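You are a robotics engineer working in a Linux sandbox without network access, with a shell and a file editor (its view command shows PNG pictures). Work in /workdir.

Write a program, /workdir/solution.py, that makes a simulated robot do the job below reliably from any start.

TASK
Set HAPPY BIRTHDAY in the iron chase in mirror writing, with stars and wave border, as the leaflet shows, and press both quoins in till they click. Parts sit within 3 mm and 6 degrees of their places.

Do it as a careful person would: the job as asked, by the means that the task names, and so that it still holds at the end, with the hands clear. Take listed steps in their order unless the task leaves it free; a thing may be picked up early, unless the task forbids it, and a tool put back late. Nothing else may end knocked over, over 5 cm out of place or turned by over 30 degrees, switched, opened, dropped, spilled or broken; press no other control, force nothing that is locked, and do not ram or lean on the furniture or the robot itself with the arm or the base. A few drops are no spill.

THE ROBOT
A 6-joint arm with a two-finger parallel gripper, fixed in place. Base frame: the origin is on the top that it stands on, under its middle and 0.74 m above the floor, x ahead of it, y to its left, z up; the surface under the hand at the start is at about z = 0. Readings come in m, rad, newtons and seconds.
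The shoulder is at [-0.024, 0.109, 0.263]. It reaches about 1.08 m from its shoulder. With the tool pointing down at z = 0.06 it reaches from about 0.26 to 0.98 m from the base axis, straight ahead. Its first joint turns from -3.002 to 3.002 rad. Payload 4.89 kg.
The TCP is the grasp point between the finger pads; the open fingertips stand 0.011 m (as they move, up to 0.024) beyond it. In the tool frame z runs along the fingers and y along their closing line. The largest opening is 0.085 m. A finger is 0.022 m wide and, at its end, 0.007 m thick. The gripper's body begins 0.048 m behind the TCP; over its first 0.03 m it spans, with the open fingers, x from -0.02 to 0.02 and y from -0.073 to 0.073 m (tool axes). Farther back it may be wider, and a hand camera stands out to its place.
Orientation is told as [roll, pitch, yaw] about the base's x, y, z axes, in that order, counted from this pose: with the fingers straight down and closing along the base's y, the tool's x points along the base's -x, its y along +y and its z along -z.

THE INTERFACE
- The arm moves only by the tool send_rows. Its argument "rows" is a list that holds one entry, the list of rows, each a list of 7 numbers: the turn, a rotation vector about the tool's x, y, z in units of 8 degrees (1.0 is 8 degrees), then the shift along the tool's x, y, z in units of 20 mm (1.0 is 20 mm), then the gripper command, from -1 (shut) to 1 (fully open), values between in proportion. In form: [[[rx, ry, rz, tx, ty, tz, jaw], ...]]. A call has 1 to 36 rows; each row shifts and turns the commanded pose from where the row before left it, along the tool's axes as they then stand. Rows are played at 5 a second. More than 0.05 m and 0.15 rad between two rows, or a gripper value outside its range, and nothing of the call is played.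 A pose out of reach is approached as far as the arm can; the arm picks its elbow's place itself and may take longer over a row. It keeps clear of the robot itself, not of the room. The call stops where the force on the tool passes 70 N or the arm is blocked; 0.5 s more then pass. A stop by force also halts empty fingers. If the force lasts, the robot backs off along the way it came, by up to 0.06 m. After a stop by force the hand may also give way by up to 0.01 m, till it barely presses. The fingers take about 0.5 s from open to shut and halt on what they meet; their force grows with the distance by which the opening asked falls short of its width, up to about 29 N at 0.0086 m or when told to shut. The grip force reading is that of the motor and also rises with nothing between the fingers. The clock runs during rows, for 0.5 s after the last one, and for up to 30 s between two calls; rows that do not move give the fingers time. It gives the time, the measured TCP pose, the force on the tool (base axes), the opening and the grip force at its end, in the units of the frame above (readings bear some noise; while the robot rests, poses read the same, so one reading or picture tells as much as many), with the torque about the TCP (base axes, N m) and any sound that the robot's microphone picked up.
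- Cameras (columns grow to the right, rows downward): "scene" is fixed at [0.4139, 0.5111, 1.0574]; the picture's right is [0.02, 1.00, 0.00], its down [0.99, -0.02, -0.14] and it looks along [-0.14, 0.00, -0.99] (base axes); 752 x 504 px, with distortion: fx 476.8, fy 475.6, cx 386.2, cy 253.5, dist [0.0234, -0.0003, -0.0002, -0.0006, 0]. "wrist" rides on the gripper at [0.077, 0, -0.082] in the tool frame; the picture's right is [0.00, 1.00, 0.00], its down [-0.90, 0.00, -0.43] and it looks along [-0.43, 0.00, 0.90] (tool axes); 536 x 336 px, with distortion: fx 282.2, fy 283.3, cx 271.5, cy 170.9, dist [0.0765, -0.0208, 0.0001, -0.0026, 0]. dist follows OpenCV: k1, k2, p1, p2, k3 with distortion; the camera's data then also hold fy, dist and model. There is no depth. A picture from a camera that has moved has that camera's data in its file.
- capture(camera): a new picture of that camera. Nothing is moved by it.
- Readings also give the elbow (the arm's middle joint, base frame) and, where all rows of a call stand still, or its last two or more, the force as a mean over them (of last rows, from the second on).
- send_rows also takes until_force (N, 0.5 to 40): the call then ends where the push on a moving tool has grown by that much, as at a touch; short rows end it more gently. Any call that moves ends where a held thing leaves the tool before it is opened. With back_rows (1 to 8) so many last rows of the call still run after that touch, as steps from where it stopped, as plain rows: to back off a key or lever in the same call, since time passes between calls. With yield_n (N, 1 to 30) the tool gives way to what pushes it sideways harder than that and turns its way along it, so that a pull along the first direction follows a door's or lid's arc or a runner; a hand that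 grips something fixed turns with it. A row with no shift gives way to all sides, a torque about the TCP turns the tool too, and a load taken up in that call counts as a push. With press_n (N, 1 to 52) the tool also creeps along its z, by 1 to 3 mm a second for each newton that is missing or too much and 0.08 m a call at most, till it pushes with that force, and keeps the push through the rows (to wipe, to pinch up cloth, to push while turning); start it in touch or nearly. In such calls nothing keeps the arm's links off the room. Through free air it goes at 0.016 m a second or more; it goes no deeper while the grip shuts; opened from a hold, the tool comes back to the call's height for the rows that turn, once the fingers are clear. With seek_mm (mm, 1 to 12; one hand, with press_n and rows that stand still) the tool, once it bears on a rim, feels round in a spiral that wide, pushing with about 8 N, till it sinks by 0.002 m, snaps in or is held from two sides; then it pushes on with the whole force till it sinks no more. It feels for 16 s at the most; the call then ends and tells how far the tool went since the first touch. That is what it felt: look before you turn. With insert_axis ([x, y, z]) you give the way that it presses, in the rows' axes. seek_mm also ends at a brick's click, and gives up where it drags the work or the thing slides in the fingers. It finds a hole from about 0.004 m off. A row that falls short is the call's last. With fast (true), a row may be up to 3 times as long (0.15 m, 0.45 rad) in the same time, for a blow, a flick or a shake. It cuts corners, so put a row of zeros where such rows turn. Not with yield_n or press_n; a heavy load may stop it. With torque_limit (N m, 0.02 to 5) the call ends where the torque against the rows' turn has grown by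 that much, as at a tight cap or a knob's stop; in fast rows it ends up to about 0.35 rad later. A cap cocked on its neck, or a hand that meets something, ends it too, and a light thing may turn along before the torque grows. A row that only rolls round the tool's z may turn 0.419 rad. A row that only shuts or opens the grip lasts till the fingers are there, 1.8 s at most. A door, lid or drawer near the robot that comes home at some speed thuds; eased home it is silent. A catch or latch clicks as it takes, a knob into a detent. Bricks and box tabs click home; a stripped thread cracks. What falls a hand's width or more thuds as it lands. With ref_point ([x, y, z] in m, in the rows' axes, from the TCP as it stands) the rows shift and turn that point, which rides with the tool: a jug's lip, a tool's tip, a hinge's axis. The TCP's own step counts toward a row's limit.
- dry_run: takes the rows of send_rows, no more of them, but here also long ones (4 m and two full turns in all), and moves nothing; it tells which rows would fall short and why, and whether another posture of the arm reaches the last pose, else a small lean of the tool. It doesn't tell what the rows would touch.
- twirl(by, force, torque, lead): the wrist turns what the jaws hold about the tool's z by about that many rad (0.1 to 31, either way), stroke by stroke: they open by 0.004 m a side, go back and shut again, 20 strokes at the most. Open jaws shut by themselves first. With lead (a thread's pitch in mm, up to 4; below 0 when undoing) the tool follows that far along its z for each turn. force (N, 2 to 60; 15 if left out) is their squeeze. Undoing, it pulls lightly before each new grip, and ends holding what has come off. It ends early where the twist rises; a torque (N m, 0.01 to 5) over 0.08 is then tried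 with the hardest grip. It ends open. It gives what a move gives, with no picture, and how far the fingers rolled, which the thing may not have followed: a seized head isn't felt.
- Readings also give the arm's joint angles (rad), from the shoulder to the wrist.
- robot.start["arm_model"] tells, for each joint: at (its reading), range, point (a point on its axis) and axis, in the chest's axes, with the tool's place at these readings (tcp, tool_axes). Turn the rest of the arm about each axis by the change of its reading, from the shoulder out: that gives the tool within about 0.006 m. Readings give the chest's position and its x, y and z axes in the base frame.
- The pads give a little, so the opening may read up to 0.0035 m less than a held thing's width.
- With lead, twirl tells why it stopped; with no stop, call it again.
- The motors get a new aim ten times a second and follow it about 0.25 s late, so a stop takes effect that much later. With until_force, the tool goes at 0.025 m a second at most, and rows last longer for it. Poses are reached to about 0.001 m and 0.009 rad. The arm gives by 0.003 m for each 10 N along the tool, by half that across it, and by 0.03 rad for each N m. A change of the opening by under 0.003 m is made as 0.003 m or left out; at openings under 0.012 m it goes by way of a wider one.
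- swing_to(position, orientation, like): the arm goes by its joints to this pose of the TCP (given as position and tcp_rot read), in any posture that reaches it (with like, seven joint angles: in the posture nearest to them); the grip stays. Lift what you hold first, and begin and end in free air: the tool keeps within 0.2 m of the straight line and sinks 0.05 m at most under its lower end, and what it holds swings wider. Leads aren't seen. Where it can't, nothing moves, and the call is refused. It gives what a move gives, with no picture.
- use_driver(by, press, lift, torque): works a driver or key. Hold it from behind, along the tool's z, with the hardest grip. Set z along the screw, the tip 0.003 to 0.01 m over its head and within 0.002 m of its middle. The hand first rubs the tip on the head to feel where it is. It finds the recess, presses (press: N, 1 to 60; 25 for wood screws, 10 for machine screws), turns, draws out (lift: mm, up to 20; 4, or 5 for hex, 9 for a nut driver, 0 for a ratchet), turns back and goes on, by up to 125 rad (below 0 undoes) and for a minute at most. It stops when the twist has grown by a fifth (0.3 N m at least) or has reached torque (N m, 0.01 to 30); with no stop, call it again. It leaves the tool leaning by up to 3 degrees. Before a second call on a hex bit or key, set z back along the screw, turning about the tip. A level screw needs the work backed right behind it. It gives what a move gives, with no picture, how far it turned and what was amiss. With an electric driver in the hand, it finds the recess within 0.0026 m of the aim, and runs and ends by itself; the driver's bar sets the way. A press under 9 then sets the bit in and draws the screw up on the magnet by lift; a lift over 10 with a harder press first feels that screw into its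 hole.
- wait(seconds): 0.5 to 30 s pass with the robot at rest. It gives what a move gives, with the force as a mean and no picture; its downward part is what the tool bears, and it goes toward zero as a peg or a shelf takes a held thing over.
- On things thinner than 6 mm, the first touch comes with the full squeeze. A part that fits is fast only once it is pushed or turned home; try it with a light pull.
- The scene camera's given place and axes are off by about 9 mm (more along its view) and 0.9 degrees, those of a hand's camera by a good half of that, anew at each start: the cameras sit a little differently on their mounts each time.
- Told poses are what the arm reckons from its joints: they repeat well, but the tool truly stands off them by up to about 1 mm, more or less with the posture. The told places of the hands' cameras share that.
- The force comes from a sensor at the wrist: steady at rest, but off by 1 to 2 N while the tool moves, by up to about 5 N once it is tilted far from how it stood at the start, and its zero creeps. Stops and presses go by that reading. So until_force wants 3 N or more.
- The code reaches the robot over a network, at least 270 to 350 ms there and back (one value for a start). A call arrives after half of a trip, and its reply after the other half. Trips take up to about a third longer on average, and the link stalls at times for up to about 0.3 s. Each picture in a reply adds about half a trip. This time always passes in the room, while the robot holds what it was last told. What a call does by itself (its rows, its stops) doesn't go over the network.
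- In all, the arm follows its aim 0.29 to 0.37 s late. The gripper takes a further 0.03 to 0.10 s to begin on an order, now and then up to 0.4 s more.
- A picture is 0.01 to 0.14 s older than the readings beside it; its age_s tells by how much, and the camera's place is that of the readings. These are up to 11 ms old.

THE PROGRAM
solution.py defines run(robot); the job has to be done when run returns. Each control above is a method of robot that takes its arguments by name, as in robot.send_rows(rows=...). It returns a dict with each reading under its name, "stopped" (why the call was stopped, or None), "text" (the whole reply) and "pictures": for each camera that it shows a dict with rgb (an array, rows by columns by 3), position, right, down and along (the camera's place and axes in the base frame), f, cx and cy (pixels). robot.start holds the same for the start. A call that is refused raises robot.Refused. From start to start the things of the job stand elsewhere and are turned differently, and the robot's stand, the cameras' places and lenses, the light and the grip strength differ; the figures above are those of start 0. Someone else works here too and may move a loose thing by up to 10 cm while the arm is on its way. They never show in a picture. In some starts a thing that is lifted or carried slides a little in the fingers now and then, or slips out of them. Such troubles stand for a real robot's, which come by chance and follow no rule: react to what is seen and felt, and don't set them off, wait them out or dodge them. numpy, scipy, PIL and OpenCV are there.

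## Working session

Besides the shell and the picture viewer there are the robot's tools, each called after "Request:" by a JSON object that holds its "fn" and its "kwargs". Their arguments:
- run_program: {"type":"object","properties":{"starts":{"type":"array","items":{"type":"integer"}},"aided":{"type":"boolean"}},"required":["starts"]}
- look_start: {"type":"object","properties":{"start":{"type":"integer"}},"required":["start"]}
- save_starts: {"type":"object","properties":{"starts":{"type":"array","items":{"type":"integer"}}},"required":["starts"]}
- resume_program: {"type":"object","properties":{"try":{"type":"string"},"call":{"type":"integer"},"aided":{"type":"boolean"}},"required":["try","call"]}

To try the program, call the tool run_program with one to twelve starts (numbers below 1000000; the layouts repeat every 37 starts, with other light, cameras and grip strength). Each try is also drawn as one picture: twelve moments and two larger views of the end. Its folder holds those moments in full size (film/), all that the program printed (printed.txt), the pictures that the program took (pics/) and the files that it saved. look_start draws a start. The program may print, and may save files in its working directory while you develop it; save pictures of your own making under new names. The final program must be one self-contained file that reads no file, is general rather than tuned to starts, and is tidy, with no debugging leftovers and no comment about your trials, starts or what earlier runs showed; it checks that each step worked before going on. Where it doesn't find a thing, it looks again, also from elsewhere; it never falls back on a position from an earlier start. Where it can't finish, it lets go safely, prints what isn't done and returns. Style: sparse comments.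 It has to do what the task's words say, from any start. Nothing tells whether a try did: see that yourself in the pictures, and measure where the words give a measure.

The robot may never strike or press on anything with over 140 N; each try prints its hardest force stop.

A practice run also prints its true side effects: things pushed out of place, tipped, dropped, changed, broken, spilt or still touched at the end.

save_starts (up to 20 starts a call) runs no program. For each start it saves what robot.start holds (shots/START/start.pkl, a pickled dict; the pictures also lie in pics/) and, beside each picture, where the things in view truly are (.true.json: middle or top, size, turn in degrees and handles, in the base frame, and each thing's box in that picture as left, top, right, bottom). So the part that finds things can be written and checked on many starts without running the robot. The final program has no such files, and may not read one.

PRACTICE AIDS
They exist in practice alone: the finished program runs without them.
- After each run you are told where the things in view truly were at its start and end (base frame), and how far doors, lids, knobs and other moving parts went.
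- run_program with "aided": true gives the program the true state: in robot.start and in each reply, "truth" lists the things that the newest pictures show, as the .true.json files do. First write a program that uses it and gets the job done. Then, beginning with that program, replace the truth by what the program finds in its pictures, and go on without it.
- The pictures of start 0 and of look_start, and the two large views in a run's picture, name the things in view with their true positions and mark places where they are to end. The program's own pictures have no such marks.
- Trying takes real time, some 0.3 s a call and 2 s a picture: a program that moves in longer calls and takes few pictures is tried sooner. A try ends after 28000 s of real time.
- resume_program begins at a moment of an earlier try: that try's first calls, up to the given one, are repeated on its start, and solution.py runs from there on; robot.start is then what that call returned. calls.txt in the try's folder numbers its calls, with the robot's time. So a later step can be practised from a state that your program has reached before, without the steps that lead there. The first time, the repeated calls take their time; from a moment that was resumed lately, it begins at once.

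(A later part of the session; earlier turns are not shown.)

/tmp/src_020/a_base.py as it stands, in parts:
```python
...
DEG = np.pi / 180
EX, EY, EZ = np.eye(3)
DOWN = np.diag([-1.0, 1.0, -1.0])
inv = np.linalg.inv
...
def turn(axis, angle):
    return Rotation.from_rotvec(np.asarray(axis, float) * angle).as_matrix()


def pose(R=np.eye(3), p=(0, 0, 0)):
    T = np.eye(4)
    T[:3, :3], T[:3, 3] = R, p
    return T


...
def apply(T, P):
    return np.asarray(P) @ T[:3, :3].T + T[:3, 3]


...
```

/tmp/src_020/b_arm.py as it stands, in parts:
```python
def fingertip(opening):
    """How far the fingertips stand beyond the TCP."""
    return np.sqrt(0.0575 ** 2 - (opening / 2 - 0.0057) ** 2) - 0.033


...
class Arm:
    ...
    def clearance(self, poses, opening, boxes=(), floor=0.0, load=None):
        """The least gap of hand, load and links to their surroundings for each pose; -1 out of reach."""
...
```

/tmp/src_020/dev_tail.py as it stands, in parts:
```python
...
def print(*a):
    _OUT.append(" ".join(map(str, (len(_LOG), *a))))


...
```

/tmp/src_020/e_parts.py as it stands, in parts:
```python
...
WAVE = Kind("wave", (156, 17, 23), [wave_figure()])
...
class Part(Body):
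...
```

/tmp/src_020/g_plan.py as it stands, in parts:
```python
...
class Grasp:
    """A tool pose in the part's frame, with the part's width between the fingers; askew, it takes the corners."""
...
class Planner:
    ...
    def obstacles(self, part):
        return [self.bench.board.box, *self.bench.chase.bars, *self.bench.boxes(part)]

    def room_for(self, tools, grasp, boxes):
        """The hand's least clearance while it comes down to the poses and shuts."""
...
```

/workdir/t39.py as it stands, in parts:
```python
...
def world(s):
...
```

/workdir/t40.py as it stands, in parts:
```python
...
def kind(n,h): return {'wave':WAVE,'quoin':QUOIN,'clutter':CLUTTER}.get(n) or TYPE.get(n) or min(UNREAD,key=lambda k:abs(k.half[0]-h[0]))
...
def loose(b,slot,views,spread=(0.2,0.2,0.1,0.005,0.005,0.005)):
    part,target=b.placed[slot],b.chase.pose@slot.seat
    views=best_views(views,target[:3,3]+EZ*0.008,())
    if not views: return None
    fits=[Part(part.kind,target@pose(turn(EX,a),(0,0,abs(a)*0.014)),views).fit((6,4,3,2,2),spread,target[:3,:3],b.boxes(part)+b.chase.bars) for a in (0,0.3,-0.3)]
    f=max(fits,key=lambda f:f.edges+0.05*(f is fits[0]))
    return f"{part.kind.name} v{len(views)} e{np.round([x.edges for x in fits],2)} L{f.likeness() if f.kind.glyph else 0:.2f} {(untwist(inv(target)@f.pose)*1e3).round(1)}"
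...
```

```bash
cd /workdir && cat src/d_bench.py src/e_parts.py; cat t39.py; cat rp.py ex.py
```

```text
CHANNELS = [rectangle(-78.5, 78.5, *span) * MM for span in ((27.4, 62.3), (-24.4, 10.6), (-59.3, -40.4))]
LABEL = rectangle(-25.2, 25.2, -78.4, -67) * MM
DEPTH = 10.5 * MM
FLOOR = CHASE_HALF[2] - DEPTH


class Board(Body):
    OUTLINE = Outline.of_box(BOARD_HALF, 0.008)

    def __init__(self, T, views=()):
        super().__init__(T, BOARD_HALF, views)
        self.flat = True

    def terms(self, view, reach, boxes):
        return [edge_terms(view, np.clip(view.warmth, -0.2, 1.2), self.OUTLINE, self.pose, reach, 0.15, boxes)]

    def refit(self):
        """Fits from several places along the board, since its ends are few of its edges."""
        fits = [Board(self.pose @ pose(p=EX * x), self.views).fit((20, 20, 12, 8, 5, 3)) for x in np.arange(-0.1, 0.11, 0.02)]
        self.pose = max(fits, key=lambda fit: fit.support).pose


class Leaflet(Body):
    """y runs up the sheet, which leans back beside the board."""

    OUTLINE = Outline.of_figures([rectangle(-0.21, 0.21, -0.15, 0.15)], 0, 0.008)

    def __init__(self, board, x=0.0, views=()):
        foot = board @ pose(turn(EX, LEAFLET_SLOPE), (x, 0.173, 0.005 - BOARD_HALF[2]))
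        super().__init__(foot @ pose(p=(0, 0.15, 0)), np.array([0.21, 0.15, 0]), views)
        self.flat = True

    def terms(self, view, reach, boxes):
        return [edge_terms(view, view.light, self.OUTLINE, self.pose, reach, 0.08, boxes)]

    @property
    def box(self):
        side, front = (0.003, 0.001) if self.edges > 0.3 else (0.05, 0.003)
        return box(-self.half - (side, 0, 0.1), self.half + (side, 0.005, front), self.pose)


class Chase(Body):
    """x runs along the channels and y away from the foot."""

    OUTLINE = Outline.of_box(CHASE_HALF, 0.004)
    LABEL = Outline.of_figures([LABEL], CHASE_HALF[2], 0.003)
    RIMS = Outline.of_figures(CHANNELS, CHASE_HALF[2], 0.004, sunk=True)

    def __init__(self, T, views):
        super().__init__(T, CHASE_HALF, views)

    def terms(self, view, reach, boxes):
        return [edge_terms(view, view.green, self.LABEL, self.pose, reach, 0.03, boxes),
                edge_terms(view, view.light, self.OUTLINE, self.pose, reach, 0.04, boxes, signed=False),
                edge_terms(view, view.light, self.RIMS, self.pose, reach, 0.04, boxes, signed=False)]

    def ends_seen(self, boxes):
        """The share found of the edges across the channels, which alone fix the place along them."""
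        found = np.zeros(0)
        for view in self.views:
            for _, weight, J in self.terms(view, 2, boxes):
                found = np.r_[found, weight[np.abs(unit(J[:, 3:6]) @ self.pose[:3, 1]) < 0.01]]
        return found.sum() / max(len(found), 10)

    @property
    def bars(self):
        """The floor and the bars round the channels as boxes."""
        x, y, z = CHASE_HALF
        end = CHANNELS[0][:, 0].max()
        edges = np.unique([-y, y, *np.concatenate(CHANNELS)[:, 1]]).reshape(-1, 2)
        spans = [(-x, x, *edge) for edge in edges] + [(-x, -end, -y, y), (end, x, -y, y)]
        return [box(-CHASE_HALF, (x, y, FLOOR), self.pose)] + [
            box((x0, y0, -z), (x1, y1, z), self.pose) for x0, x1, y0, y1 in spans]


def grid(x, y, step):
    xs, ys = np.arange(*x, step), np.arange(*y, step)
    return lattice(xs, ys, (0,)).reshape(len(xs), len(ys), 3)


def pattern_search(layers, step, size, angles):
    """For each angle the best score and cell; layers pair a map with a pattern as a function of x and y."""
    square, found = grid(*[(-size, size + step / 2)] * 2, step), []
    for angle in angles:
        x, y, _ = np.moveaxis(square @ turn(EZ, angle), -1, 0)
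        score = sum(cv2.filter2D(np.float32(image), -1, np.float32(pattern(x, y)), borderType=cv2.BORDER_CONSTANT)
                    for image, pattern in layers)
        found.append((score.max(), angle, np.unravel_index(score.argmax(), score.shape)))
    return sorted(found, reverse=True)


def find_board(picture):
    """The board's pose from the scene picture: x points away from the robot, y toward the leaflet."""
    view, step = View(picture, Optics()), 0.006
    P = grid((-0.8, 1.2), (-1.2, 1.2), step) + EZ * 2 * BOARD_HALF[2]
    wood = np.clip((mean_seen(mosaic([view], "hue", P)) - 0.25) / 0.1, 0, 1)

    def pattern(x, y):
        outside = np.maximum(np.abs(x) - BOARD_HALF[0], np.abs(y) - BOARD_HALF[1])
        return np.clip(-outside / step, -1, 1) * (np.abs(outside) < 0.04)

    _, angle, cell = pattern_search([(wood, pattern)], step, 0.48, np.arange(0, 180, 2) * DEG)[0]
    backward = turn(EZ, angle)[:, 0] @ P[cell] < 0
    return pose(turn(EZ, angle + np.pi * backward), P[cell] - EZ * BOARD_HALF[2])


def find_leaflet(views, board):
    fits = [Leaflet(board, x, views).fit((10, 8, 5, 3, 2)) for x in np.arange(-0.06, 0.07, 0.012)]
    best = max(fits, key=lambda fit: fit.support)
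    return best if best.edges > 0.3 else Leaflet(board)


def room_boxes(board, leaflet, margin=0.0):
    """The leaflet, the shelf and the walls."""
    bench = board @ pose(p=-EZ * BOARD_HALF[2])
    boxes = [leaflet.box, box((-2, 0.077, 0.536), (1, 0.5, 0.563), bench),
             box((-2, 0.39, 0), (1, 0.6, 1), bench), box((0.62, -1, 0), (0.8, 1, 1), bench)]
    return [(T, half + margin) for T, half in boxes]


def learn_colours(views, optics, board):
    on_board = apply(board, grid((-0.33, 0.33), (-0.11, 0.11), 0.01))
    on_bench = apply(board, grid((-0.2, 0.45), (-0.3, -0.19), 0.01))
    optics.board = np.nanpercentile(mosaic(views, "hue", on_board), 65)
    optics.board_green = np.nanmedian(mosaic(views, "green", on_board))
    optics.bench = np.nanmedian(mosaic(views, "hue", on_bench))


def find_chase(views, board, boxes=()):
    step = 0.002
    P = apply(board, grid((-0.4, 0.4), (-0.34, 0.16), step) + EZ * (BOARD_HALF[2] + 2 * CHASE_HALF[2]))
    yellow = mean_seen(mosaic(views, "green", P))
    yellow = np.clip((yellow - np.median(yellow)) / 0.15, 0, 1)
    cold = np.clip(2 - 3 * mean_seen(mosaic(views, "warmth", P)), -1, 1)

    def inside(x, y, figure, margin=0.0):
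        (x0, y0), (x1, y1) = figure.min(0) - margin, figure.max(0) + margin
        return 1.0 * ((x > x0) & (x < x1) & (y > y0) & (y < y1))

    def label(x, y):
        return 4 * (3 * inside(x, y, LABEL) - inside(x, y, LABEL, 0.008))

    def iron(x, y):
        return 0.1 * (inside(x, y, corners(CHASE_HALF[:2])) - inside(x, y, LABEL))

    found = pattern_search([(yellow, label), (cold, iron)], step, 0.134, np.arange(0, 360, 3) * DEG)
    fits = []
    for _, angle, cell in found[:5]:
        start = pose(board[:3, :3] @ turn(EZ, angle), P[cell] - EZ * CHASE_HALF[2])
        fits.append(Chase(start, views).fit((8, 8, 6, 4, 3, 2), [0.05] * 3 + [0.01, 0.01, 0.004], boxes=boxes))
    return max(fits, key=lambda fit: fit.edges)


# Width of each block (mm), then the figures of its mirrored face (0.1 mm); holes run clockwise.
FACES = {
    "*": (21, "0,85 -22,23 -89,21 -39,-20 -55,-85 0,-50 55,-85 39,-20 89,21 22,23"),
    "A": (18, "46,146 -46,146 -73,-146 -20,-146 -16,-104 16,-104 20,-146 73,-146", "0,75 12,-53 -12,-53"),
    "B": (17, "67,146 -15,146 -48,130 -62,90 -60,45 -44,17 -62,-10 -68,-60 -60,-115 -25,-146 67,-146",
          "-8,38 -8,98 14,98 14,38", "-9,-96 -9,-14 15,-14 15,-96"),
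    "D": (17, "68,146 -20,146 -52,130 -68,90 -68,-90 -52,-130 -20,-146 68,-146", "-13,-96 -13,96 13,96 13,-96"),
    "E": (15, "56,146 -54,146 -54,88 -2,88 -2,31 -51,31 -51,-25 -2,-25 -2,-92 -56,-92 -56,-146 56,-146"),
    "H": (18, "68,146 13,146 13,44 -13,44 -13,146 -68,146 -68,-146 -13,-146 -13,-20 13,-20 13,-146 68,-146"),
    "I": (12, "25,146 -25,146 -25,-146 25,-146"),
    "N": (18, "69,146 9,146 -8,60 -15,146 -69,146 -69,-146 -12,-146 7,-60 12,-146 69,-146"),
    "P": (19, "68,146 -15,146 -50,128 -67,85 -67,25 -50,-15 -18,-32 15,-32 15,-146 68,-146",
          "-11,23 -11,93 13,93 13,23"),
    "R": (20, "68,146 -20,146 -54,127 -68,85 -66,35 -47,6 -64,-25 -64,-146 -8,-146 -8,-20 11,-20 11,-146 68,-146",
          "-10,42 -10,92 9,92 9,42"),
    "S": (19, "0,150 -45,133 -66,95 -66,64 -14,64 -8,92 10,92 10,62 -55,-5 -68,-50 -62,-110 -35,-143 5,-150 "
              "48,-132 66,-90 66,-36 11,-36 8,-92 -14,-92 -12,-48 52,20 66,70 60,115 35,143"),
    "T": (15, "60,146 -60,146 -60,90 -26,90 -26,-146 26,-146 26,90 60,90"),
    "Y": (20, "69,146 19,146 0,62 -19,146 -69,146 -24,-45 -24,-146 24,-146 24,-45 69,146")}
SYMMETRIC = ("I", "N", "S", "quoin", "wave")
QUOIN_PROFILE = np.array([(-5.5, -11), (5.5, -11), (9, -3.5), (9, 11), (-9, 11), (-9, -3.5)]) * MM
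RELIEF = 2 * MM


class Kind:
    """A sort of part, standing upright: x runs along its channel and y across it."""

    def __init__(self, name, size, figures=(), profile=None):
        self.name, self.half = name, np.array(size) * MM / 2
        x, y, z = self.half
        self.wooden = profile is None
        if self.wooden:
            profile = rectangle(-x, x, -z, z - RELIEF)
        self.flank = profile[profile[:, 0] > x - 1e-6, 1]
        self.blank = Kind(name, size) if figures else self
        self.outline = Outline.of_prism(profile, 2 * y, 0.002 if x < 0.05 else 0.003)
        self.glyph = Outline.of_figures(figures, z, 0.0015) if figures else None
        if figures:
            self.face = grid((0.0008 - x, x - 0.0005), (0.001 - y, y - 0.0007), 0.0008)
            self.face += EZ * z - self.face.mean((0, 1))
            fine = np.zeros(np.array(self.face.shape[:2]) * 8, np.float32)
            spots = [((f - self.face[0, 0, :2]) / 0.0001 + 3.5)[:, ::-1].round().astype(np.int32) for f in figures]
            cv2.fillPoly(fine, spots, 1)
            self.stamp = cv2.resize(cv2.GaussianBlur(fine, (0, 0), 6), None, None, 1 / 8, 1 / 8, cv2.INTER_AREA)


def parse_figure(text):
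    return np.array([point.split(",") for point in text.split()], float) * MM / 10


def wave_figure():
    x = np.linspace(-74, 74, 73)
    lower = np.c_[x, 3.5 * np.sin(x * np.pi * 6 / 74) - 2.1] * MM
    return np.vstack([lower, -lower])


TYPE = {name: Kind(name, (width, 34, 23), [*map(parse_figure, faces)]) for name, (width, *faces) in FACES.items()}
UNREAD = [Kind("?", (width, 34, 23)) for width in (12, 15, 17.5, 20)]
QUOIN = Kind("quoin", (18, 34, 22), profile=QUOIN_PROFILE)
WAVE = Kind("wave", (156, 17, 23), [wave_figure()])
CLUTTER = Kind("clutter", (30, 30, 26))


class Part(Body):
    def __init__(self, kind, T, views=()):
        super().__init__(T, kind.half, views)
        self.kind, self.sure, self.staged = kind, False, False

    def terms(self, view, reach, boxes):
        shape = unbiased(*edge_terms(view, view.solid, self.kind.outline, self.pose, reach, 0.15, boxes))
        if not self.kind.glyph:
            return [shape]
        face = unbiased(*edge_terms(view, view.ink, self.kind.glyph, self.pose, reach, 0.25, boxes))
        return [(shape[0], 0.4 * shape[1], shape[2]), face]

    @property
    def certain(self):
        return self.sure and (self.flat or len(self.views) > 2)

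    @property
    def up(self):
        """The part's own axis that points most nearly upward."""
        row = self.pose[2, :3]
        return np.sign(row) * (np.arange(3) == np.abs(row).argmax())

    @property
    def equal_poses(self):
        """The pose, and the one turned round if the part looks the same in it."""
        return [self.pose, self.pose @ HALF_TURN] if self.kind.name in SYMMETRIC else [self.pose]

    @property
    def facing(self):
        """How squarely the best picture looks at the top face."""
        return max(unit(view.camera[:3, 3] - self.place) @ self.pose[:3, 2] for view in self.views)

    def shown(self):
        """Whether the pictures bear the pose out."""
        if self.kind.glyph and self.facing > 0.55:
            return self.likeness() > 0.75
        return Part(self.kind.blank, self.pose, self.views).fit((2,), [1e-5] * 6).edges > 0.25

    def agreement(self):
        """The share of edges that lie where they should, forgiving each picture a slight shift."""
        singles = [Part(self.kind, self.pose, [view]) for view in self.views]
        return np.mean([part.fit((2, 1.5, 1), [1e-4] * 3 + [5e-4] * 3).edges for part in singles])

    def likeness(self, name="ink", region=np.s_[:, :]):
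        """How well the face in the pictures' map of that name matches this kind's."""
        P, scores = apply(self.pose, self.kind.face[region]), [(0, 1e-6)]
        for view in self.views:
            ray = view.camera[:3, 3] - self.place
            facing, seen = unit(ray) @ self.pose[:3, 2], view.sees(P)
            if facing > 0.45 and seen.sum() > 0.7 * min(seen.size, 1200):
                pair = view.pick(getattr(view, name), view.project(P))[seen], self.kind.stamp[region][seen]
                scores.append((np.prod([unit(a - a.mean()) for a in pair], 0).sum(), (facing / norm(ray)) ** 4))
        return np.average([s for s, _ in scores], weights=[w for _, w in scores])

    def fine_likeness(self):
        return self.likeness("lettering", np.s_[1:-1, 1:-1])

    def inked(self):
        """1 if the pictures show ink on the top face, -1 if they show it bare, else 0."""
        x, y, z = self.half
        P = apply(self.pose, lattice(np.linspace(-x, x, 24)[4:-4], np.linspace(-y, y, 14)[3:-3], (z - 0.001,)))
        shares = []
        for view in self.views if self.kind.wooden else ():
            facing, seen = unit(view.camera[:3, 3] - self.place) @ self.pose[:3, 2], view.sees(P)
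            if facing > 0.4 and seen.mean() > 0.6:
                shares.append(np.mean(view.pick(view.warmth, view.project(P))[seen] < 0.8))
        return np.clip(np.mean(shares) / 0.08 - 1, -1, 1) if shares else 0


def best_views(views, point, boxes, count=5):
    """Near views that show the point, from directions as different as can be."""
    around = point + corners((0.015, 0.015, 0.008))
    rays = {v: v.camera[:3, 3] - point for v in views if v.sees(around).sum() > 6 and v.sees(point[None] + EZ * 0.005, boxes)[0]}
    chosen = []
    while rays and len(chosen) < count:
        def worth(v):
            novelty = min([norm(unit(rays[v]) - unit(c.camera[:3, 3] - point)) for c in chosen] + [0.5])
            return (novelty + 0.15) * unit(rays[v])[2] ** (1 if chosen else 3) / norm(rays[v]) ** 2
        chosen.append(max(rays, key=worth))
        del rays[chosen[-1]]
    return chosen


def read_face(views, T, angles):
    """The block that best matches the pictures near the pose T, turned about its z by one of the angles."""
    guesses = {}
    square = grid((-0.028, 0.0281), (-0.028, 0.0281), 0.0008) + EZ * 0.0115
    for view in sorted(views, key=lambda v: -unit(v.camera[:3, 3] - T[:3, 3]) @ T[:3, 2])[:2]:
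        for angle in angles:
            R = T[:3, :3] @ turn(EZ, angle)
            P = square @ R.T + T[:3, 3]
            image = view.pick(view.ink, view.project(P))
            for kind in TYPE.values():
                scores = cv2.matchTemplate(image, kind.stamp, cv2.TM_CCOEFF_NORMED)
                cell = np.unravel_index(scores.argmax(), scores.shape)
                if scores[cell] > guesses.get((kind, view), (-1,))[0]:
                    guesses[kind, view] = scores[cell], kind, pose(R, P[cell] - R @ kind.face[0, 0])
    guesses = sorted(guesses.values(), key=lambda guess: -guess[0])[:4]
    return proofread(max((Part(kind, T, views).fit((6, 5, 4, 3, 2, 2)) for _, kind, T in guesses), key=Part.likeness))


def proofread(part):
    """Tries every letter, either way round, in the part's place."""
    rivals = [Part(kind, part.pose @ pose(turn(EZ, a)), part.views) for kind in TYPE.values() for a in (0, np.pi)]
    rivals = [rival.fit((3, 2, 2)) for rival in sorted(rivals, key=Part.fine_likeness)[-5:]]
    *others, best = sorted(rivals, key=Part.fine_likeness)
    others = [other.fine_likeness() for other in others if other.kind is not best.kind or other.kind.name not in SYMMETRIC]
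    plain = best.likeness() > 0.75 and best.fine_likeness() > max(max(others) + 0.03, 0.8)
    best.sure = plain and (best.facing > 0.8 or len(best.views) > 2)
    return best


exec(open('/workdir/rp.py').read())
def world(s):
    st=pickle.load(open(f'shots/{s}/start.pkl','rb'));arm=Arm(Dummy(st));b=Bench(arm);T={}
    for c in('scene','wrist'):
        for t in json.load(open(f'shots/{s}/pics/000_{c}.true.json'))['things']:T[(t['name'],tuple(t['centre']))]=t
    B=find_board(st['pictures']['scene']);o=apply(inv(B),[0,0,0]);R=turn(EZ,round(yaw(B)/45)*45*DEG)
    o=np.array([np.clip(round((o[0]+.011)/.05),-11,-9)*.05-.011,np.clip(round((o[1]+.011)/.05),-6,-4)*.05-.011,-.0045])
    if s==9:o[0]=-.511
    b.board=Board(pose(R,-R@o));L=Leaflet(b.board.pose);L.edges=1;arm.room=room_boxes(b.board.pose,L)
    c=[t for t in T.values() if 'chase' in t['name']][0]
    b.chase=Chase(pose(turn(EZ,c['turn']*DEG if 'turn' in c else c['yaw']*DEG),c['centre']),[])
    for t in T.values():
        n=t['name']
        if 'block' in n:
            k=TYPE['*' if 'star' in n else n.split()[1].upper()];z=t['centre'][2];lv=float(b.level(np.array(t['centre'])))
            a=(t['turn'] if 'turn' in t else t['yaw'])*DEG
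            R=turn(EZ,a)@(np.eye(3) if z-lv>0.0112 or z>0.014 and lv==0 or abs(z-0.017)<.002 else turn(EY,np.pi/2))
            b.loose.append(Part(k,pose(R,t['centre'])))
    return arm,b,Planner(b),o
if __name__=='__main__':
  for s in map(int,sys.argv[1:]) if sys.argv[1:] else range(37):
    arm,b,pl,o=world(s);msg=[]
    for sl in forme():
        G=pl.setting_grasps(sl.kind,sl)
        if not G: msg.append('NO '+sl.kind.name+str(sl.channel));continue
        pitch=round(np.degrees(np.arccos(-G[0].tool[2,2])))
        gap=max(arm.clearance([b.chase.pose@sl.seat@g.tool,hover(b.chase.pose@sl.seat@g.tool)],0.034).min() for g in G)
        if pitch or gap<0.006: msg.append(f'{sl.kind.name}{sl.channel}:p{pitch}g{gap*1e3:.0f}')
    for part in b.loose:
        sl=[x for x in forme() if x.kind is part.kind]
        if not sl: continue
        sl=sl[0]
        if not (part.up[2]>0 and pl.setting_grasp(part,sl)):
            how='T' if pl.transfer(part,sl) else 'shove' if pl.shove(part,sl) else 'fetch' if pl.fetch(part,sl) else 'STUCK'
            if how!='T': msg.append(f'{part.kind.name}@{(apply(inv(b.board.pose),part.place)*1e3).round()}{how}')
    print(s,(o*1e3).round()[:2],round(yaw(b.board.pose)),'start gap',round(arm.clearance([arm.tool],0.085)[0]*1e3),msg,flush=True)
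# replay of a logged run: feeds logged replies to the current code until a call differs / index n
exec(open('/workdir/ex.py').read())
import builtins
def log(*a): pass
class Stop(Exception): pass
class Replay:
    class Refused(Exception): pass
    def __init__(s,run,st,n):
        s.start,s.L=rl(run,st); s.i=0; s.n=n
    def __getattr__(s,name):
        def call(**k):
            if s.i>=s.n: raise Stop()
            n,kk,r=s.L[s.i]
            if n!=name: print('DIFF',s.i,n,name); raise Stop()
            if n=='send_rows' and (np.shape(k['rows'])!=np.shape(kk['rows']) or np.abs(np.array(k['rows'])-kk['rows']).max()>0.05): print('DIFF rows',s.i); raise Stop()
            s.i+=1; return r
        return call
def replay(run,st,n):
    r=Replay(run,st,n); job=Compositor(r)
    try: job.work()
    except Stop: pass
    return job,r
def keep(job,name):
    job.arm.robot=None
    pickle.dump(job,open('/tmp/'+name+'.pkl','wb'))
class Dummy:
    class Refused(Exception): pass
    def __init__(s,st): s.start=st
def bench_from(run,s,n,upto=None):
    st=pickle.load(open(f'shots/{s%37}/start.pkl','rb'));arm=Arm(Dummy(st));b=Bench(arm)
    P={k:picture(f) for k,f in pics(run,s).items() if k<=n}
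    b.board=Board(find_board(P[1]))
    def view(p):
        t=View(p,b.optics).told@inv(b.mount);return View(p,b.optics,(t,0.085))
    b.all={k:view(p) for k,p in P.items() if k>1};b.view=view
    V=b.views=[v for k,v in b.all.items() if k<=(upto or n)]
    b.board.views=V
    learn_colours(V,b.optics,b.board.pose)
    calibrate(V,b.optics,[b.board],(40,40,40,30,30,20,20,12,12,8,8,5))
    b.chase=find_chase(V,b.board.pose)
    calibrate(V,b.optics,[b.board,b.chase],(6,5,4,3,3,2,2))
    arm.room=room_boxes(b.board.pose,find_leaflet(V,b.board.pose));b.surveyed=True
    return b
import sys,glob,os,time
os.chdir('/workdir')
SRC=os.environ.get('SRC','src');exec(''.join(open(SRC+'/'+f).read() for f in sorted(os.listdir(SRC)) if f[1]=='_'))
import pickle
from mont import mont
def save(n,im): cv2.imwrite('v/'+n+'.png',np.ascontiguousarray(im[...,::-1]) if im.ndim==3 else im)
def load(s,run='010'): return pickle.load(open(f'runs/{run}_start{s}/log.pkl','rb'))
S10=(2,4,5,6,8,22,25,31)
def tool_of(state): return pose(Rotation.from_euler("xyz", state["tcp_rot"]).as_matrix() @ DOWN, state["position"])
def yaw(T): return np.degrees(np.arctan2(T[1,0],T[0,0]))
np.set_printoptions(precision=3,suppress=True,linewidth=150)
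def overlay(v,body,size=None,scale=2,name=None):
    im=v.rgb if name is None else np.dstack([cv2.normalize(getattr(v,name),None,0,255,cv2.NORM_MINMAX).astype(np.uint8)]*3)
    im=cv2.resize(im,None,fx=scale,fy=scale,interpolation=cv2.INTER_CUBIC)
    for b in body if isinstance(body,list) else [body]:
        for o in ([b.kind.outline]+([b.kind.glyph] if b.kind.glyph else []) if hasattr(b,'kind') else [b.OUTLINE]+([b.RIMS] if hasattr(b,'RIMS') else [])):
            P,_,_=o.visible(b.pose,v)
            for u in (v.project(P)+.5)*scale-.5:cv2.circle(im,tuple(u.round().astype(int)),0,(0,255,0),-1)
    if size:
        c=(v.project(b.place)*scale).astype(int);im=cv2.getRectSubPix(im,(size[0]*scale,size[1]*scale),(float(c[0]),float(c[1])))
    return im
import json
def pics(run,s):
    d=f'runs/{run}_start{s}';F=sorted(f for f in glob.glob(d+'/pics/*.png') if not os.path.basename(f).startswith('000_'))
    F.sort(key=lambda f:int(os.path.basename(f).split('_')[0]))
    N=[int(l.split()[0]) for l in open(d+'/calls.txt') if 'capture' in l]
    return dict(zip(N,F))
def picture(f): return dict(json.load(open(f[:-3]+'json')),rgb=cv2.imread(f)[...,::-1].copy())
def rl(run,s):
    st,L=pickle.load(open(f'runs/{run}_start{s}/log.pkl','rb'));P=pics(run,s)
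    for i,(n,k,r) in enumerate(L):
        if n=='capture':r['pictures'][k['camera']]['rgb']=cv2.imread(P[i+1])[...,::-1].copy()
    return st,L
def view_at(L,i,o):
    a=[r for n,k,r in L[:i] if 'position' in r][-1]
    return View(L[i][2]['pictures']['wrist'],o,(tool_of(a),a['opening']))
```

```bash
cd /workdir && ls runs | tail -8 && ls runs/020_start15 | head && grep -n "part \|trouble\|Looking" runs/020_start15/out.txt | head -60
```

```text
019_start27
019_start6
020_start15
020_start18
020_start2
020_start22
020_start27
020_start9
calls.txt
film
film.png
log.pkl
out.txt
pics
printed.txt
solution.py
3:70 part <wave e0.82 L0.96 v4 sure flat > [-62.  128.7  16. ] [   0.   -0. 1000.]
4:70 part <S e0.70 L0.96 v3 sure flat > [-164.4  -85.4   16. ] [  -0.    0. 1000.]
5:70 part <H e0.66 L0.92 v5 sure flat > [165.  -84.9  16. ] [   0.   -0. 1000.]
6:70 part <N e0.58 L0.94 v5 sure flat > [165.1 -20.1  16. ] [   0.    0. 1000.]
7:70 part <T e0.78 L0.95 v3 sure > [-150.4 -155.6   12.3] [111.  393.7 912.5]
8:70 part <P e0.68 L0.95 v3 sure flat > [-157.6   21.7   16. ] [  -0.   -0. 1000.]
9:70 part <H e0.73 L0.94 v4 sure flat > [-122.7   73.8   16. ] [   0.    0. 1000.]
10:70 part <quoin e0.61 v3 sure flat [0.7, 0.61, 0.42, 0.34]> [140.4 105.9  13.5] [1000.    0.    0.]
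11:70 part <B e0.88 L0.98 v1 sure flat > [215.   48.4  16. ] [   0.   -0. 1000.]
12:70 part <E e0.67 L0.96 v4 sure flat > [222.1 -20.2  16. ] [  -0.   -0. 1000.]
13:70 part <R e0.66 L0.94 v3 sure flat > [303.8   5.9  16. ] [   0.   -0. 1000.]
14:70 part <A e0.72 L0.96 v3 sure flat > [298.  -84.2  16. ] [   0.    0. 1000.]
15:70 part <?18 e0.62 v4 sure flat [0.62, 0.52, 0.47, 0.47]> [263.1 173.7   4.3] [-1000.     0.    -0.]
16:70 part <?18 e0.49 v4 sure flat [0.57, 0.56, 0.51, 0.5]> [395.6  16.8   4.3] [-1000.    -0.     0.]
17:70 part <A e0.55 L0.88 v3 sure > [380.8 -78.9  12.3] [-256.9 -273.4  927. ]
18:70 part <quoin e0.65 v5 sure flat [0.73, 0.64, 0.53, 0.45]> [-182.   133.5   13.5] [1000.   -0.    0.]
19:70 part <* e0.48 L0.94 v5 sure flat > [-221.8   44.9   16. ] [  -0.    0. 1000.]
20:70 part <Y e0.60 L0.95 v5 sure flat > [-272.8  135.6   16. ] [  -0.   -0. 1000.]
21:70 part <D e0.72 L0.90 v2 sure flat > [-282.4   -0.4   16. ] [   0.    0. 1000.]
22:70 part <I e0.90 L0.97 v4 sure flat > [-348.2 -132.5   16. ] [  -0.   -0. 1000.]
23:70 part <P e0.62 L0.92 v3 sure flat > [-108.5 -272.     7. ] [   0.    0. 1000.]
68:148 Looking again: 'P' is not where it was
69:148 trouble 486.40 
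70:157 part <wave e0.82 L0.92 v4 sure flat > [-62.4 128.2  16. ] [   0.   -0. 1000.]
71:157 part <S e0.70 L0.95 v3 sure flat > [-164.6  -85.1   16. ] [  -0.    0. 1000.]
72:157 part <N e0.58 L0.83 v5 sure flat > [164.2 -20.2  16. ] [   0.    0. 1000.]
73:157 part <T e0.78 L0.95 v3 sure > [-150.4 -155.6   12.3] [111.  393.7 912.5]
74:157 part <H e0.73 L0.93 v4 sure flat > [-123.    73.4   16. ] [   0.    0. 1000.]
75:157 part <quoin e0.61 v3 sure flat [0.7, 0.61, 0.42, 0.34]> [140.4 105.9  13.5] [1000.    0.    0.]
76:157 part <B e0.88 L0.87 v1 sure flat > [214.4  49.   16. ] [   0.    0. 1000.]
77:157 part <E e0.67 L0.88 v4 sure flat > [221.2 -19.9  16. ] [  -0.   -0. 1000.]
78:157 part <R e0.66 L0.92 v3 sure flat > [303.    6.1  16. ] [   0.   -0. 1000.]
79:157 part <?18 e0.62 v4 sure flat [0.62, 0.52, 0.47, 0.47]> [263.1 173.7   4.3] [-1000.     0.    -0.]
80:157 part <?18 e0.49 v4 sure flat [0.57, 0.56, 0.51, 0.5]> [395.6  16.8   4.3] [-1000.    -0.     0.]
81:157 part <A e0.55 L0.88 v3 sure > [380.8 -78.9  12.3] [-256.9 -273.4  927. ]
82:157 part <quoin e0.65 v5 sure flat [0.73, 0.64, 0.53, 0.45]> [-182.2  133.1   13.5] [1000.   -0.    0.]
83:157 part <Y e0.60 L0.88 v5 sure flat > [-272.2  136.    16. ] [  -0.   -0. 1000.]
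84:157 part <D e0.72 L0.91 v2 sure flat > [-282.5   -0.3   16. ] [   0.    0. 1000.]
85:157 part <I e0.90 L0.97 v4 sure flat > [-348.2 -132.5   16. ] [  -0.   -0. 1000.]
86:157 part <P e0.58 L0.93 v3 sure flat > [-200.    64.9   16. ] [   0.   -0. 1000.]
245:497 Looking again: 'wave' cannot be taken where it lies
246:497 trouble 1477.30 
247:506 part <S e0.70 L0.90 v3 sure flat > [-163.7  -85.2   16. ] [  -0.    0. 1000.]
248:506 part <N e0.58 L0.88 v5 sure flat > [164.5 -20.2  16. ] [   0.    0. 1000.]
249:506 part <quoin e0.61 v3 sure flat [0.7, 0.61, 0.42, 0.34]> [140.1 106.4  13.5] [1000.    0.    0.]
250:506 part <E e0.67 L0.91 v4 sure flat > [221.5 -20.   16. ] [  -0.   -0. 1000.]
251:506 part <quoin e0.65 v5 sure flat [0.73, 0.64, 0.53, 0.45]> [-181.9  133.    13.5] [1000.   -0.    0.]
252:506 part <wave e0.81 L0.96 v2 sure flat > [-61.9 128.8  16. ] [  -0.   -0. 1000.]
253:506 Looking again: 'wave' cannot be taken where it lies
254:506 trouble 1522.90 
255:515 part <S e0.70 L0.88 v3 sure flat > [-163.5  -85.3   16. ] [  -0.    0. 1000.]
256:515 part <N e0.58 L0.94 v5 sure flat > [165.1 -20.3  16. ] [   0.    0. 1000.]
257:515 part <quoin e0.61 v3 sure flat [0.7, 0.61, 0.42, 0.34]> [140.1 106.5  13.5] [1000.    0.    0.]
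258:515 part <E e0.67 L0.95 v4 sure flat > [222.2 -20.1  16. ] [  -0.   -0. 1000.]
259:515 part <quoin e0.65 v5 sure flat [0.73, 0.64, 0.53, 0.45]> [-182.1  133.1   13.5] [1000.   -0.    0.]
260:515 part <wave e0.80 L0.95 v2 sure flat > [-62.  128.9  16. ] [  -0.   -0. 1000.]
261:515 Looking again: 'wave' cannot be taken where it lies
262:515 trouble 1578.80 
263:524 part <S e0.70 L0.86 v3 sure flat > [-163.4  -85.2   16. ] [  -0.    0. 1000.]
264:524 part <N e0.58 L0.90 v5 sure flat > [164.6 -20.3  16. ] [   0.    0. 1000.]
```

Request:
{"fn": "look_start", "kwargs": {"start": 15}}

```text
time: 0.0
position: [0.541, 0.0616, 0.2304]
tcp_rot: [0.0, 0.0, 0.002]
force: [0.0, 0.0, 0.0]
moment: [0.0, 0.0, 0.0]
opening: 0.0851
grip_force: 0.0
joint angles: [-0.154, 0.087, 0.0, 2.061, 2.149, 1.571, -0.155]
elbow: [0.0979, 0.0021, 0.6859]
chest position: [0.0006, 0.0005, 0.2631]
chest axes: [[1.0, 0.0, 0.0], [0.0, 1.0, 0.0], [0.0, 0.0, 1.0]]
pictures: runs/021_start15/pics/000_scene.png, runs/021_start15/pics/000_wrist.png
```

View /workdir/runs/021_start15/pics/000_scene.png

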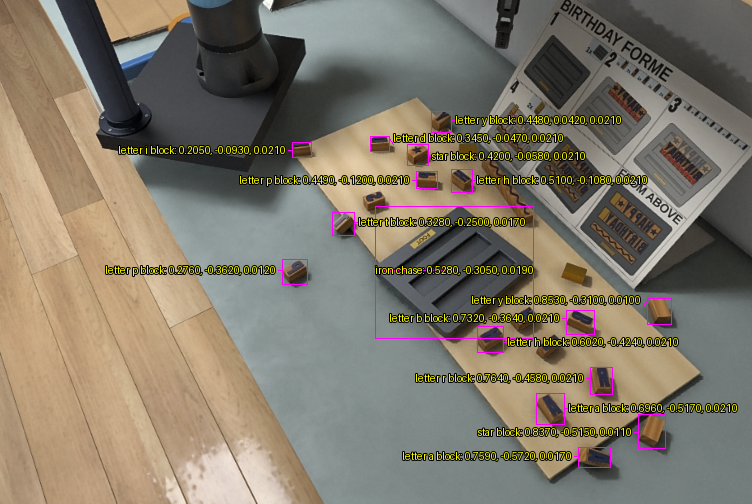

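View /workdir/runs/020_start15/film.png

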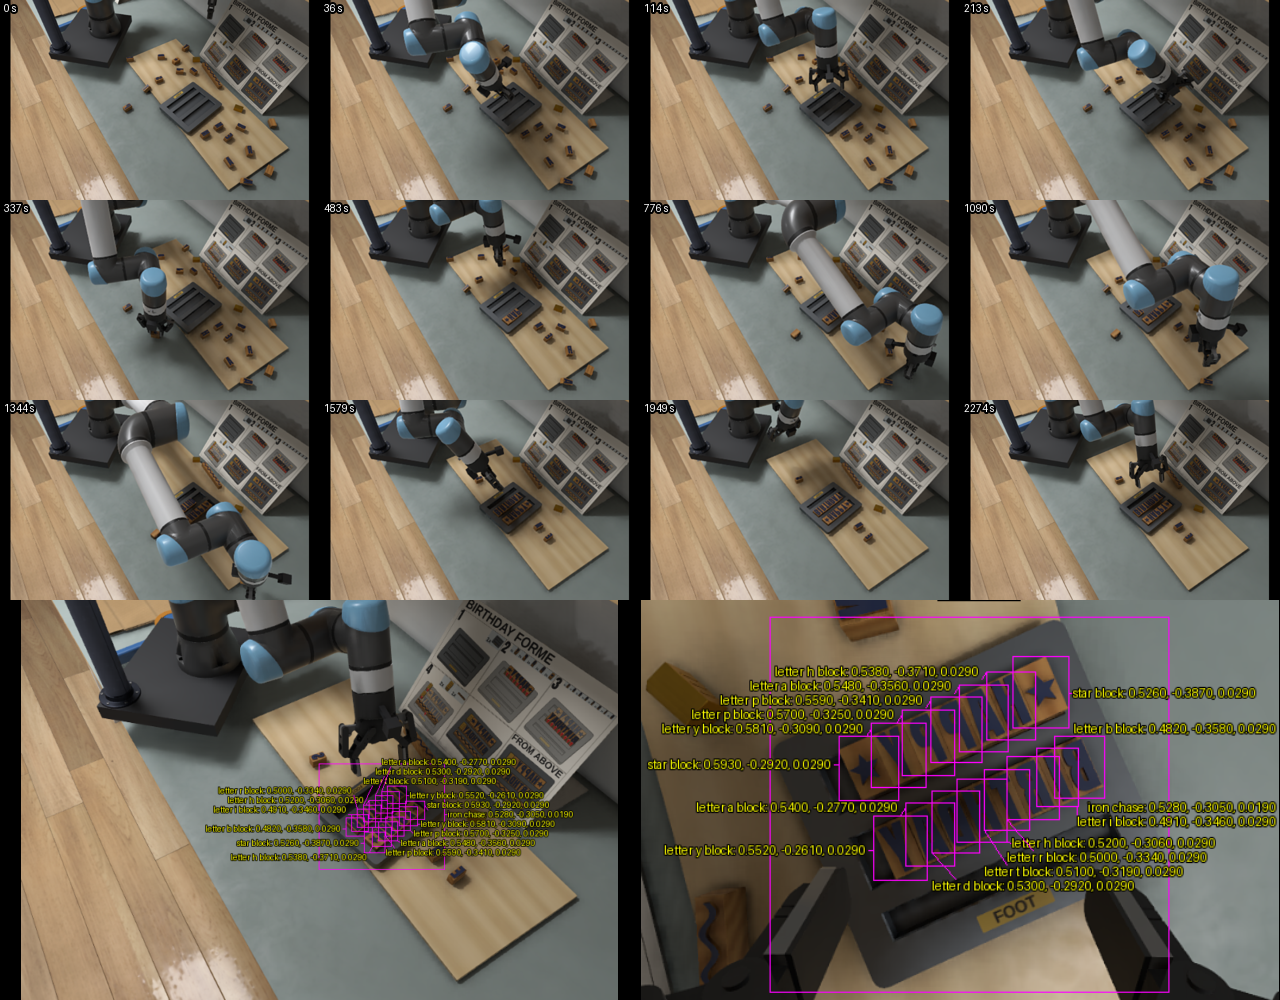

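```bash
cd /workdir && export OMP_NUM_THREADS=1 && cat > t42.py <<'E'
exec(open('/workdir/t39.py').read().split("if __name__")[0])
arm,b,pl,o=world(15)
B=b.board.pose
b.loose=[p for p in b.loose if p.kind.name in 'SEN']
wave=Part(WAVE,B@pose(p=(-.062,.129,.016)));wave.flat=True
print('origin',apply(inv(B),arm.model.origin))
b.loose.append(wave)
boxes=pl.obstacles(wave)
# all grasps on a wide set
res=[]
for x in np.arange(-0.075,0.076,0.01):
  for pitch in np.arange(-90,91,10):
    for tilt in (0,-10,10,-20,20):
      for roll in (0,180):
        R=turn(EX,tilt*DEG)@turn(EY,pitch*DEG)@turn(EZ,roll*DEG)@DOWN
        for zt in (0.0,0.004):
          tool=pose(R,np.array([x,0,zt])-R[:,2]*fingertip(.017))
          res.append((x,pitch,tilt,roll,zt,wave.pose@tool))
T=np.array([r[-1] for r in res])
g=pl.room_for(T,Grasp(None,.017,.004),boxes)
g0=arm.clearance(T,.025,boxes)
for k in np.argsort(-g0)[:40]: print(np.round(res[k][:5],3),round(g0[k]*1e3,1),round(g[k]*1e3,1))
E
python3 t42.py
```

```text
origin [-0.519 -0.168  0.259]
[ 0.045 60.     0.     0.     0.004] 6.1 -13.8
[ 0.075 60.     0.     0.     0.004] 6.1 6.0
[ 0.065 60.     0.     0.     0.004] 6.1 4.8
[ 0.055 60.     0.     0.     0.004] 6.1 -4.9
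[ -0.075 -60.      0.    180.      0.004] 4.5 -15.1
[ 0.035 60.     0.     0.     0.004] 3.6 -4.8
[ 0.045 60.    10.     0.     0.004] 2.9 -0.3
[ 0.075 60.    10.     0.     0.004] 2.9 2.9
[ 0.055 60.    10.     0.     0.004] 2.9 -9.4
[ 0.065 60.    10.     0.     0.004] 2.9 -0.9
[ -0.035 -60.     10.    180.      0.004] 2.9 -8.9
[ -0.075 -60.     10.    180.      0.004] 2.9 -42.5
[ -0.065 -60.     10.    180.      0.004] 2.9 -1.1
[ -0.015 -60.     10.    180.      0.004] 2.9 -13.6
[ -0.045 -60.     10.    180.      0.004] 2.9 -6.4
[ -0.025 -60.     10.    180.      0.004] 2.9 -11.3
[ -0.055 -60.     10.    180.      0.004] 2.9 -3.8
[ -0.065 -60.      0.    180.      0.004] 2.6 -16.8
[ 0.065 60.     0.     0.     0.   ] 2.1 2.0
[ 0.055 60.     0.     0.     0.   ] 2.1 -3.2
[ 0.035 60.     0.     0.     0.   ] 2.1 -2.8
[ 0.045 60.     0.     0.     0.   ] 2.1 -12.2
[ 0.075 60.     0.     0.     0.   ] 2.1 2.0
[ -0.075 -60.      0.    180.      0.   ] 2.1 -10.3
[ -0.055 -60.      0.    180.      0.   ] 2.1 -13.9
[ -0.065 -60.      0.    180.      0.   ] 2.1 -12.1
[ -0.045 -60.      0.    180.      0.   ] 2.1 -15.6
[ -0.005 -60.     10.    180.      0.004] 1.9 -15.7
[ -0.035 -60.      0.    180.      0.   ] 1.6 -17.2
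[ -0.055 -60.      0.    180.      0.004] 0.7 -18.6
[ 0.035 60.    10.     0.     0.004] 0.1 -8.1
[ 0.055 60.    20.     0.     0.004] 0.0 -6.0
[ 0.075 60.    20.     0.     0.004] 0.0 0.0
[ 0.045 60.    20.     0.     0.004] 0.0 -12.6
[ 0.065 60.    20.     0.     0.004] 0.0 0.0
[ 0.035 60.    20.     0.     0.004] 0.0 -5.7
[  0.055 -60.     20.    180.      0.004] 0.0 -13.0
[ -0.055 -60.     20.    180.      0.004] 0.0 -20.5
[  0.045 -60.     20.    180.      0.004] 0.0 -11.2
[ -0.035 -60.     20.    180.      0.004] 0.0 -28.1
```

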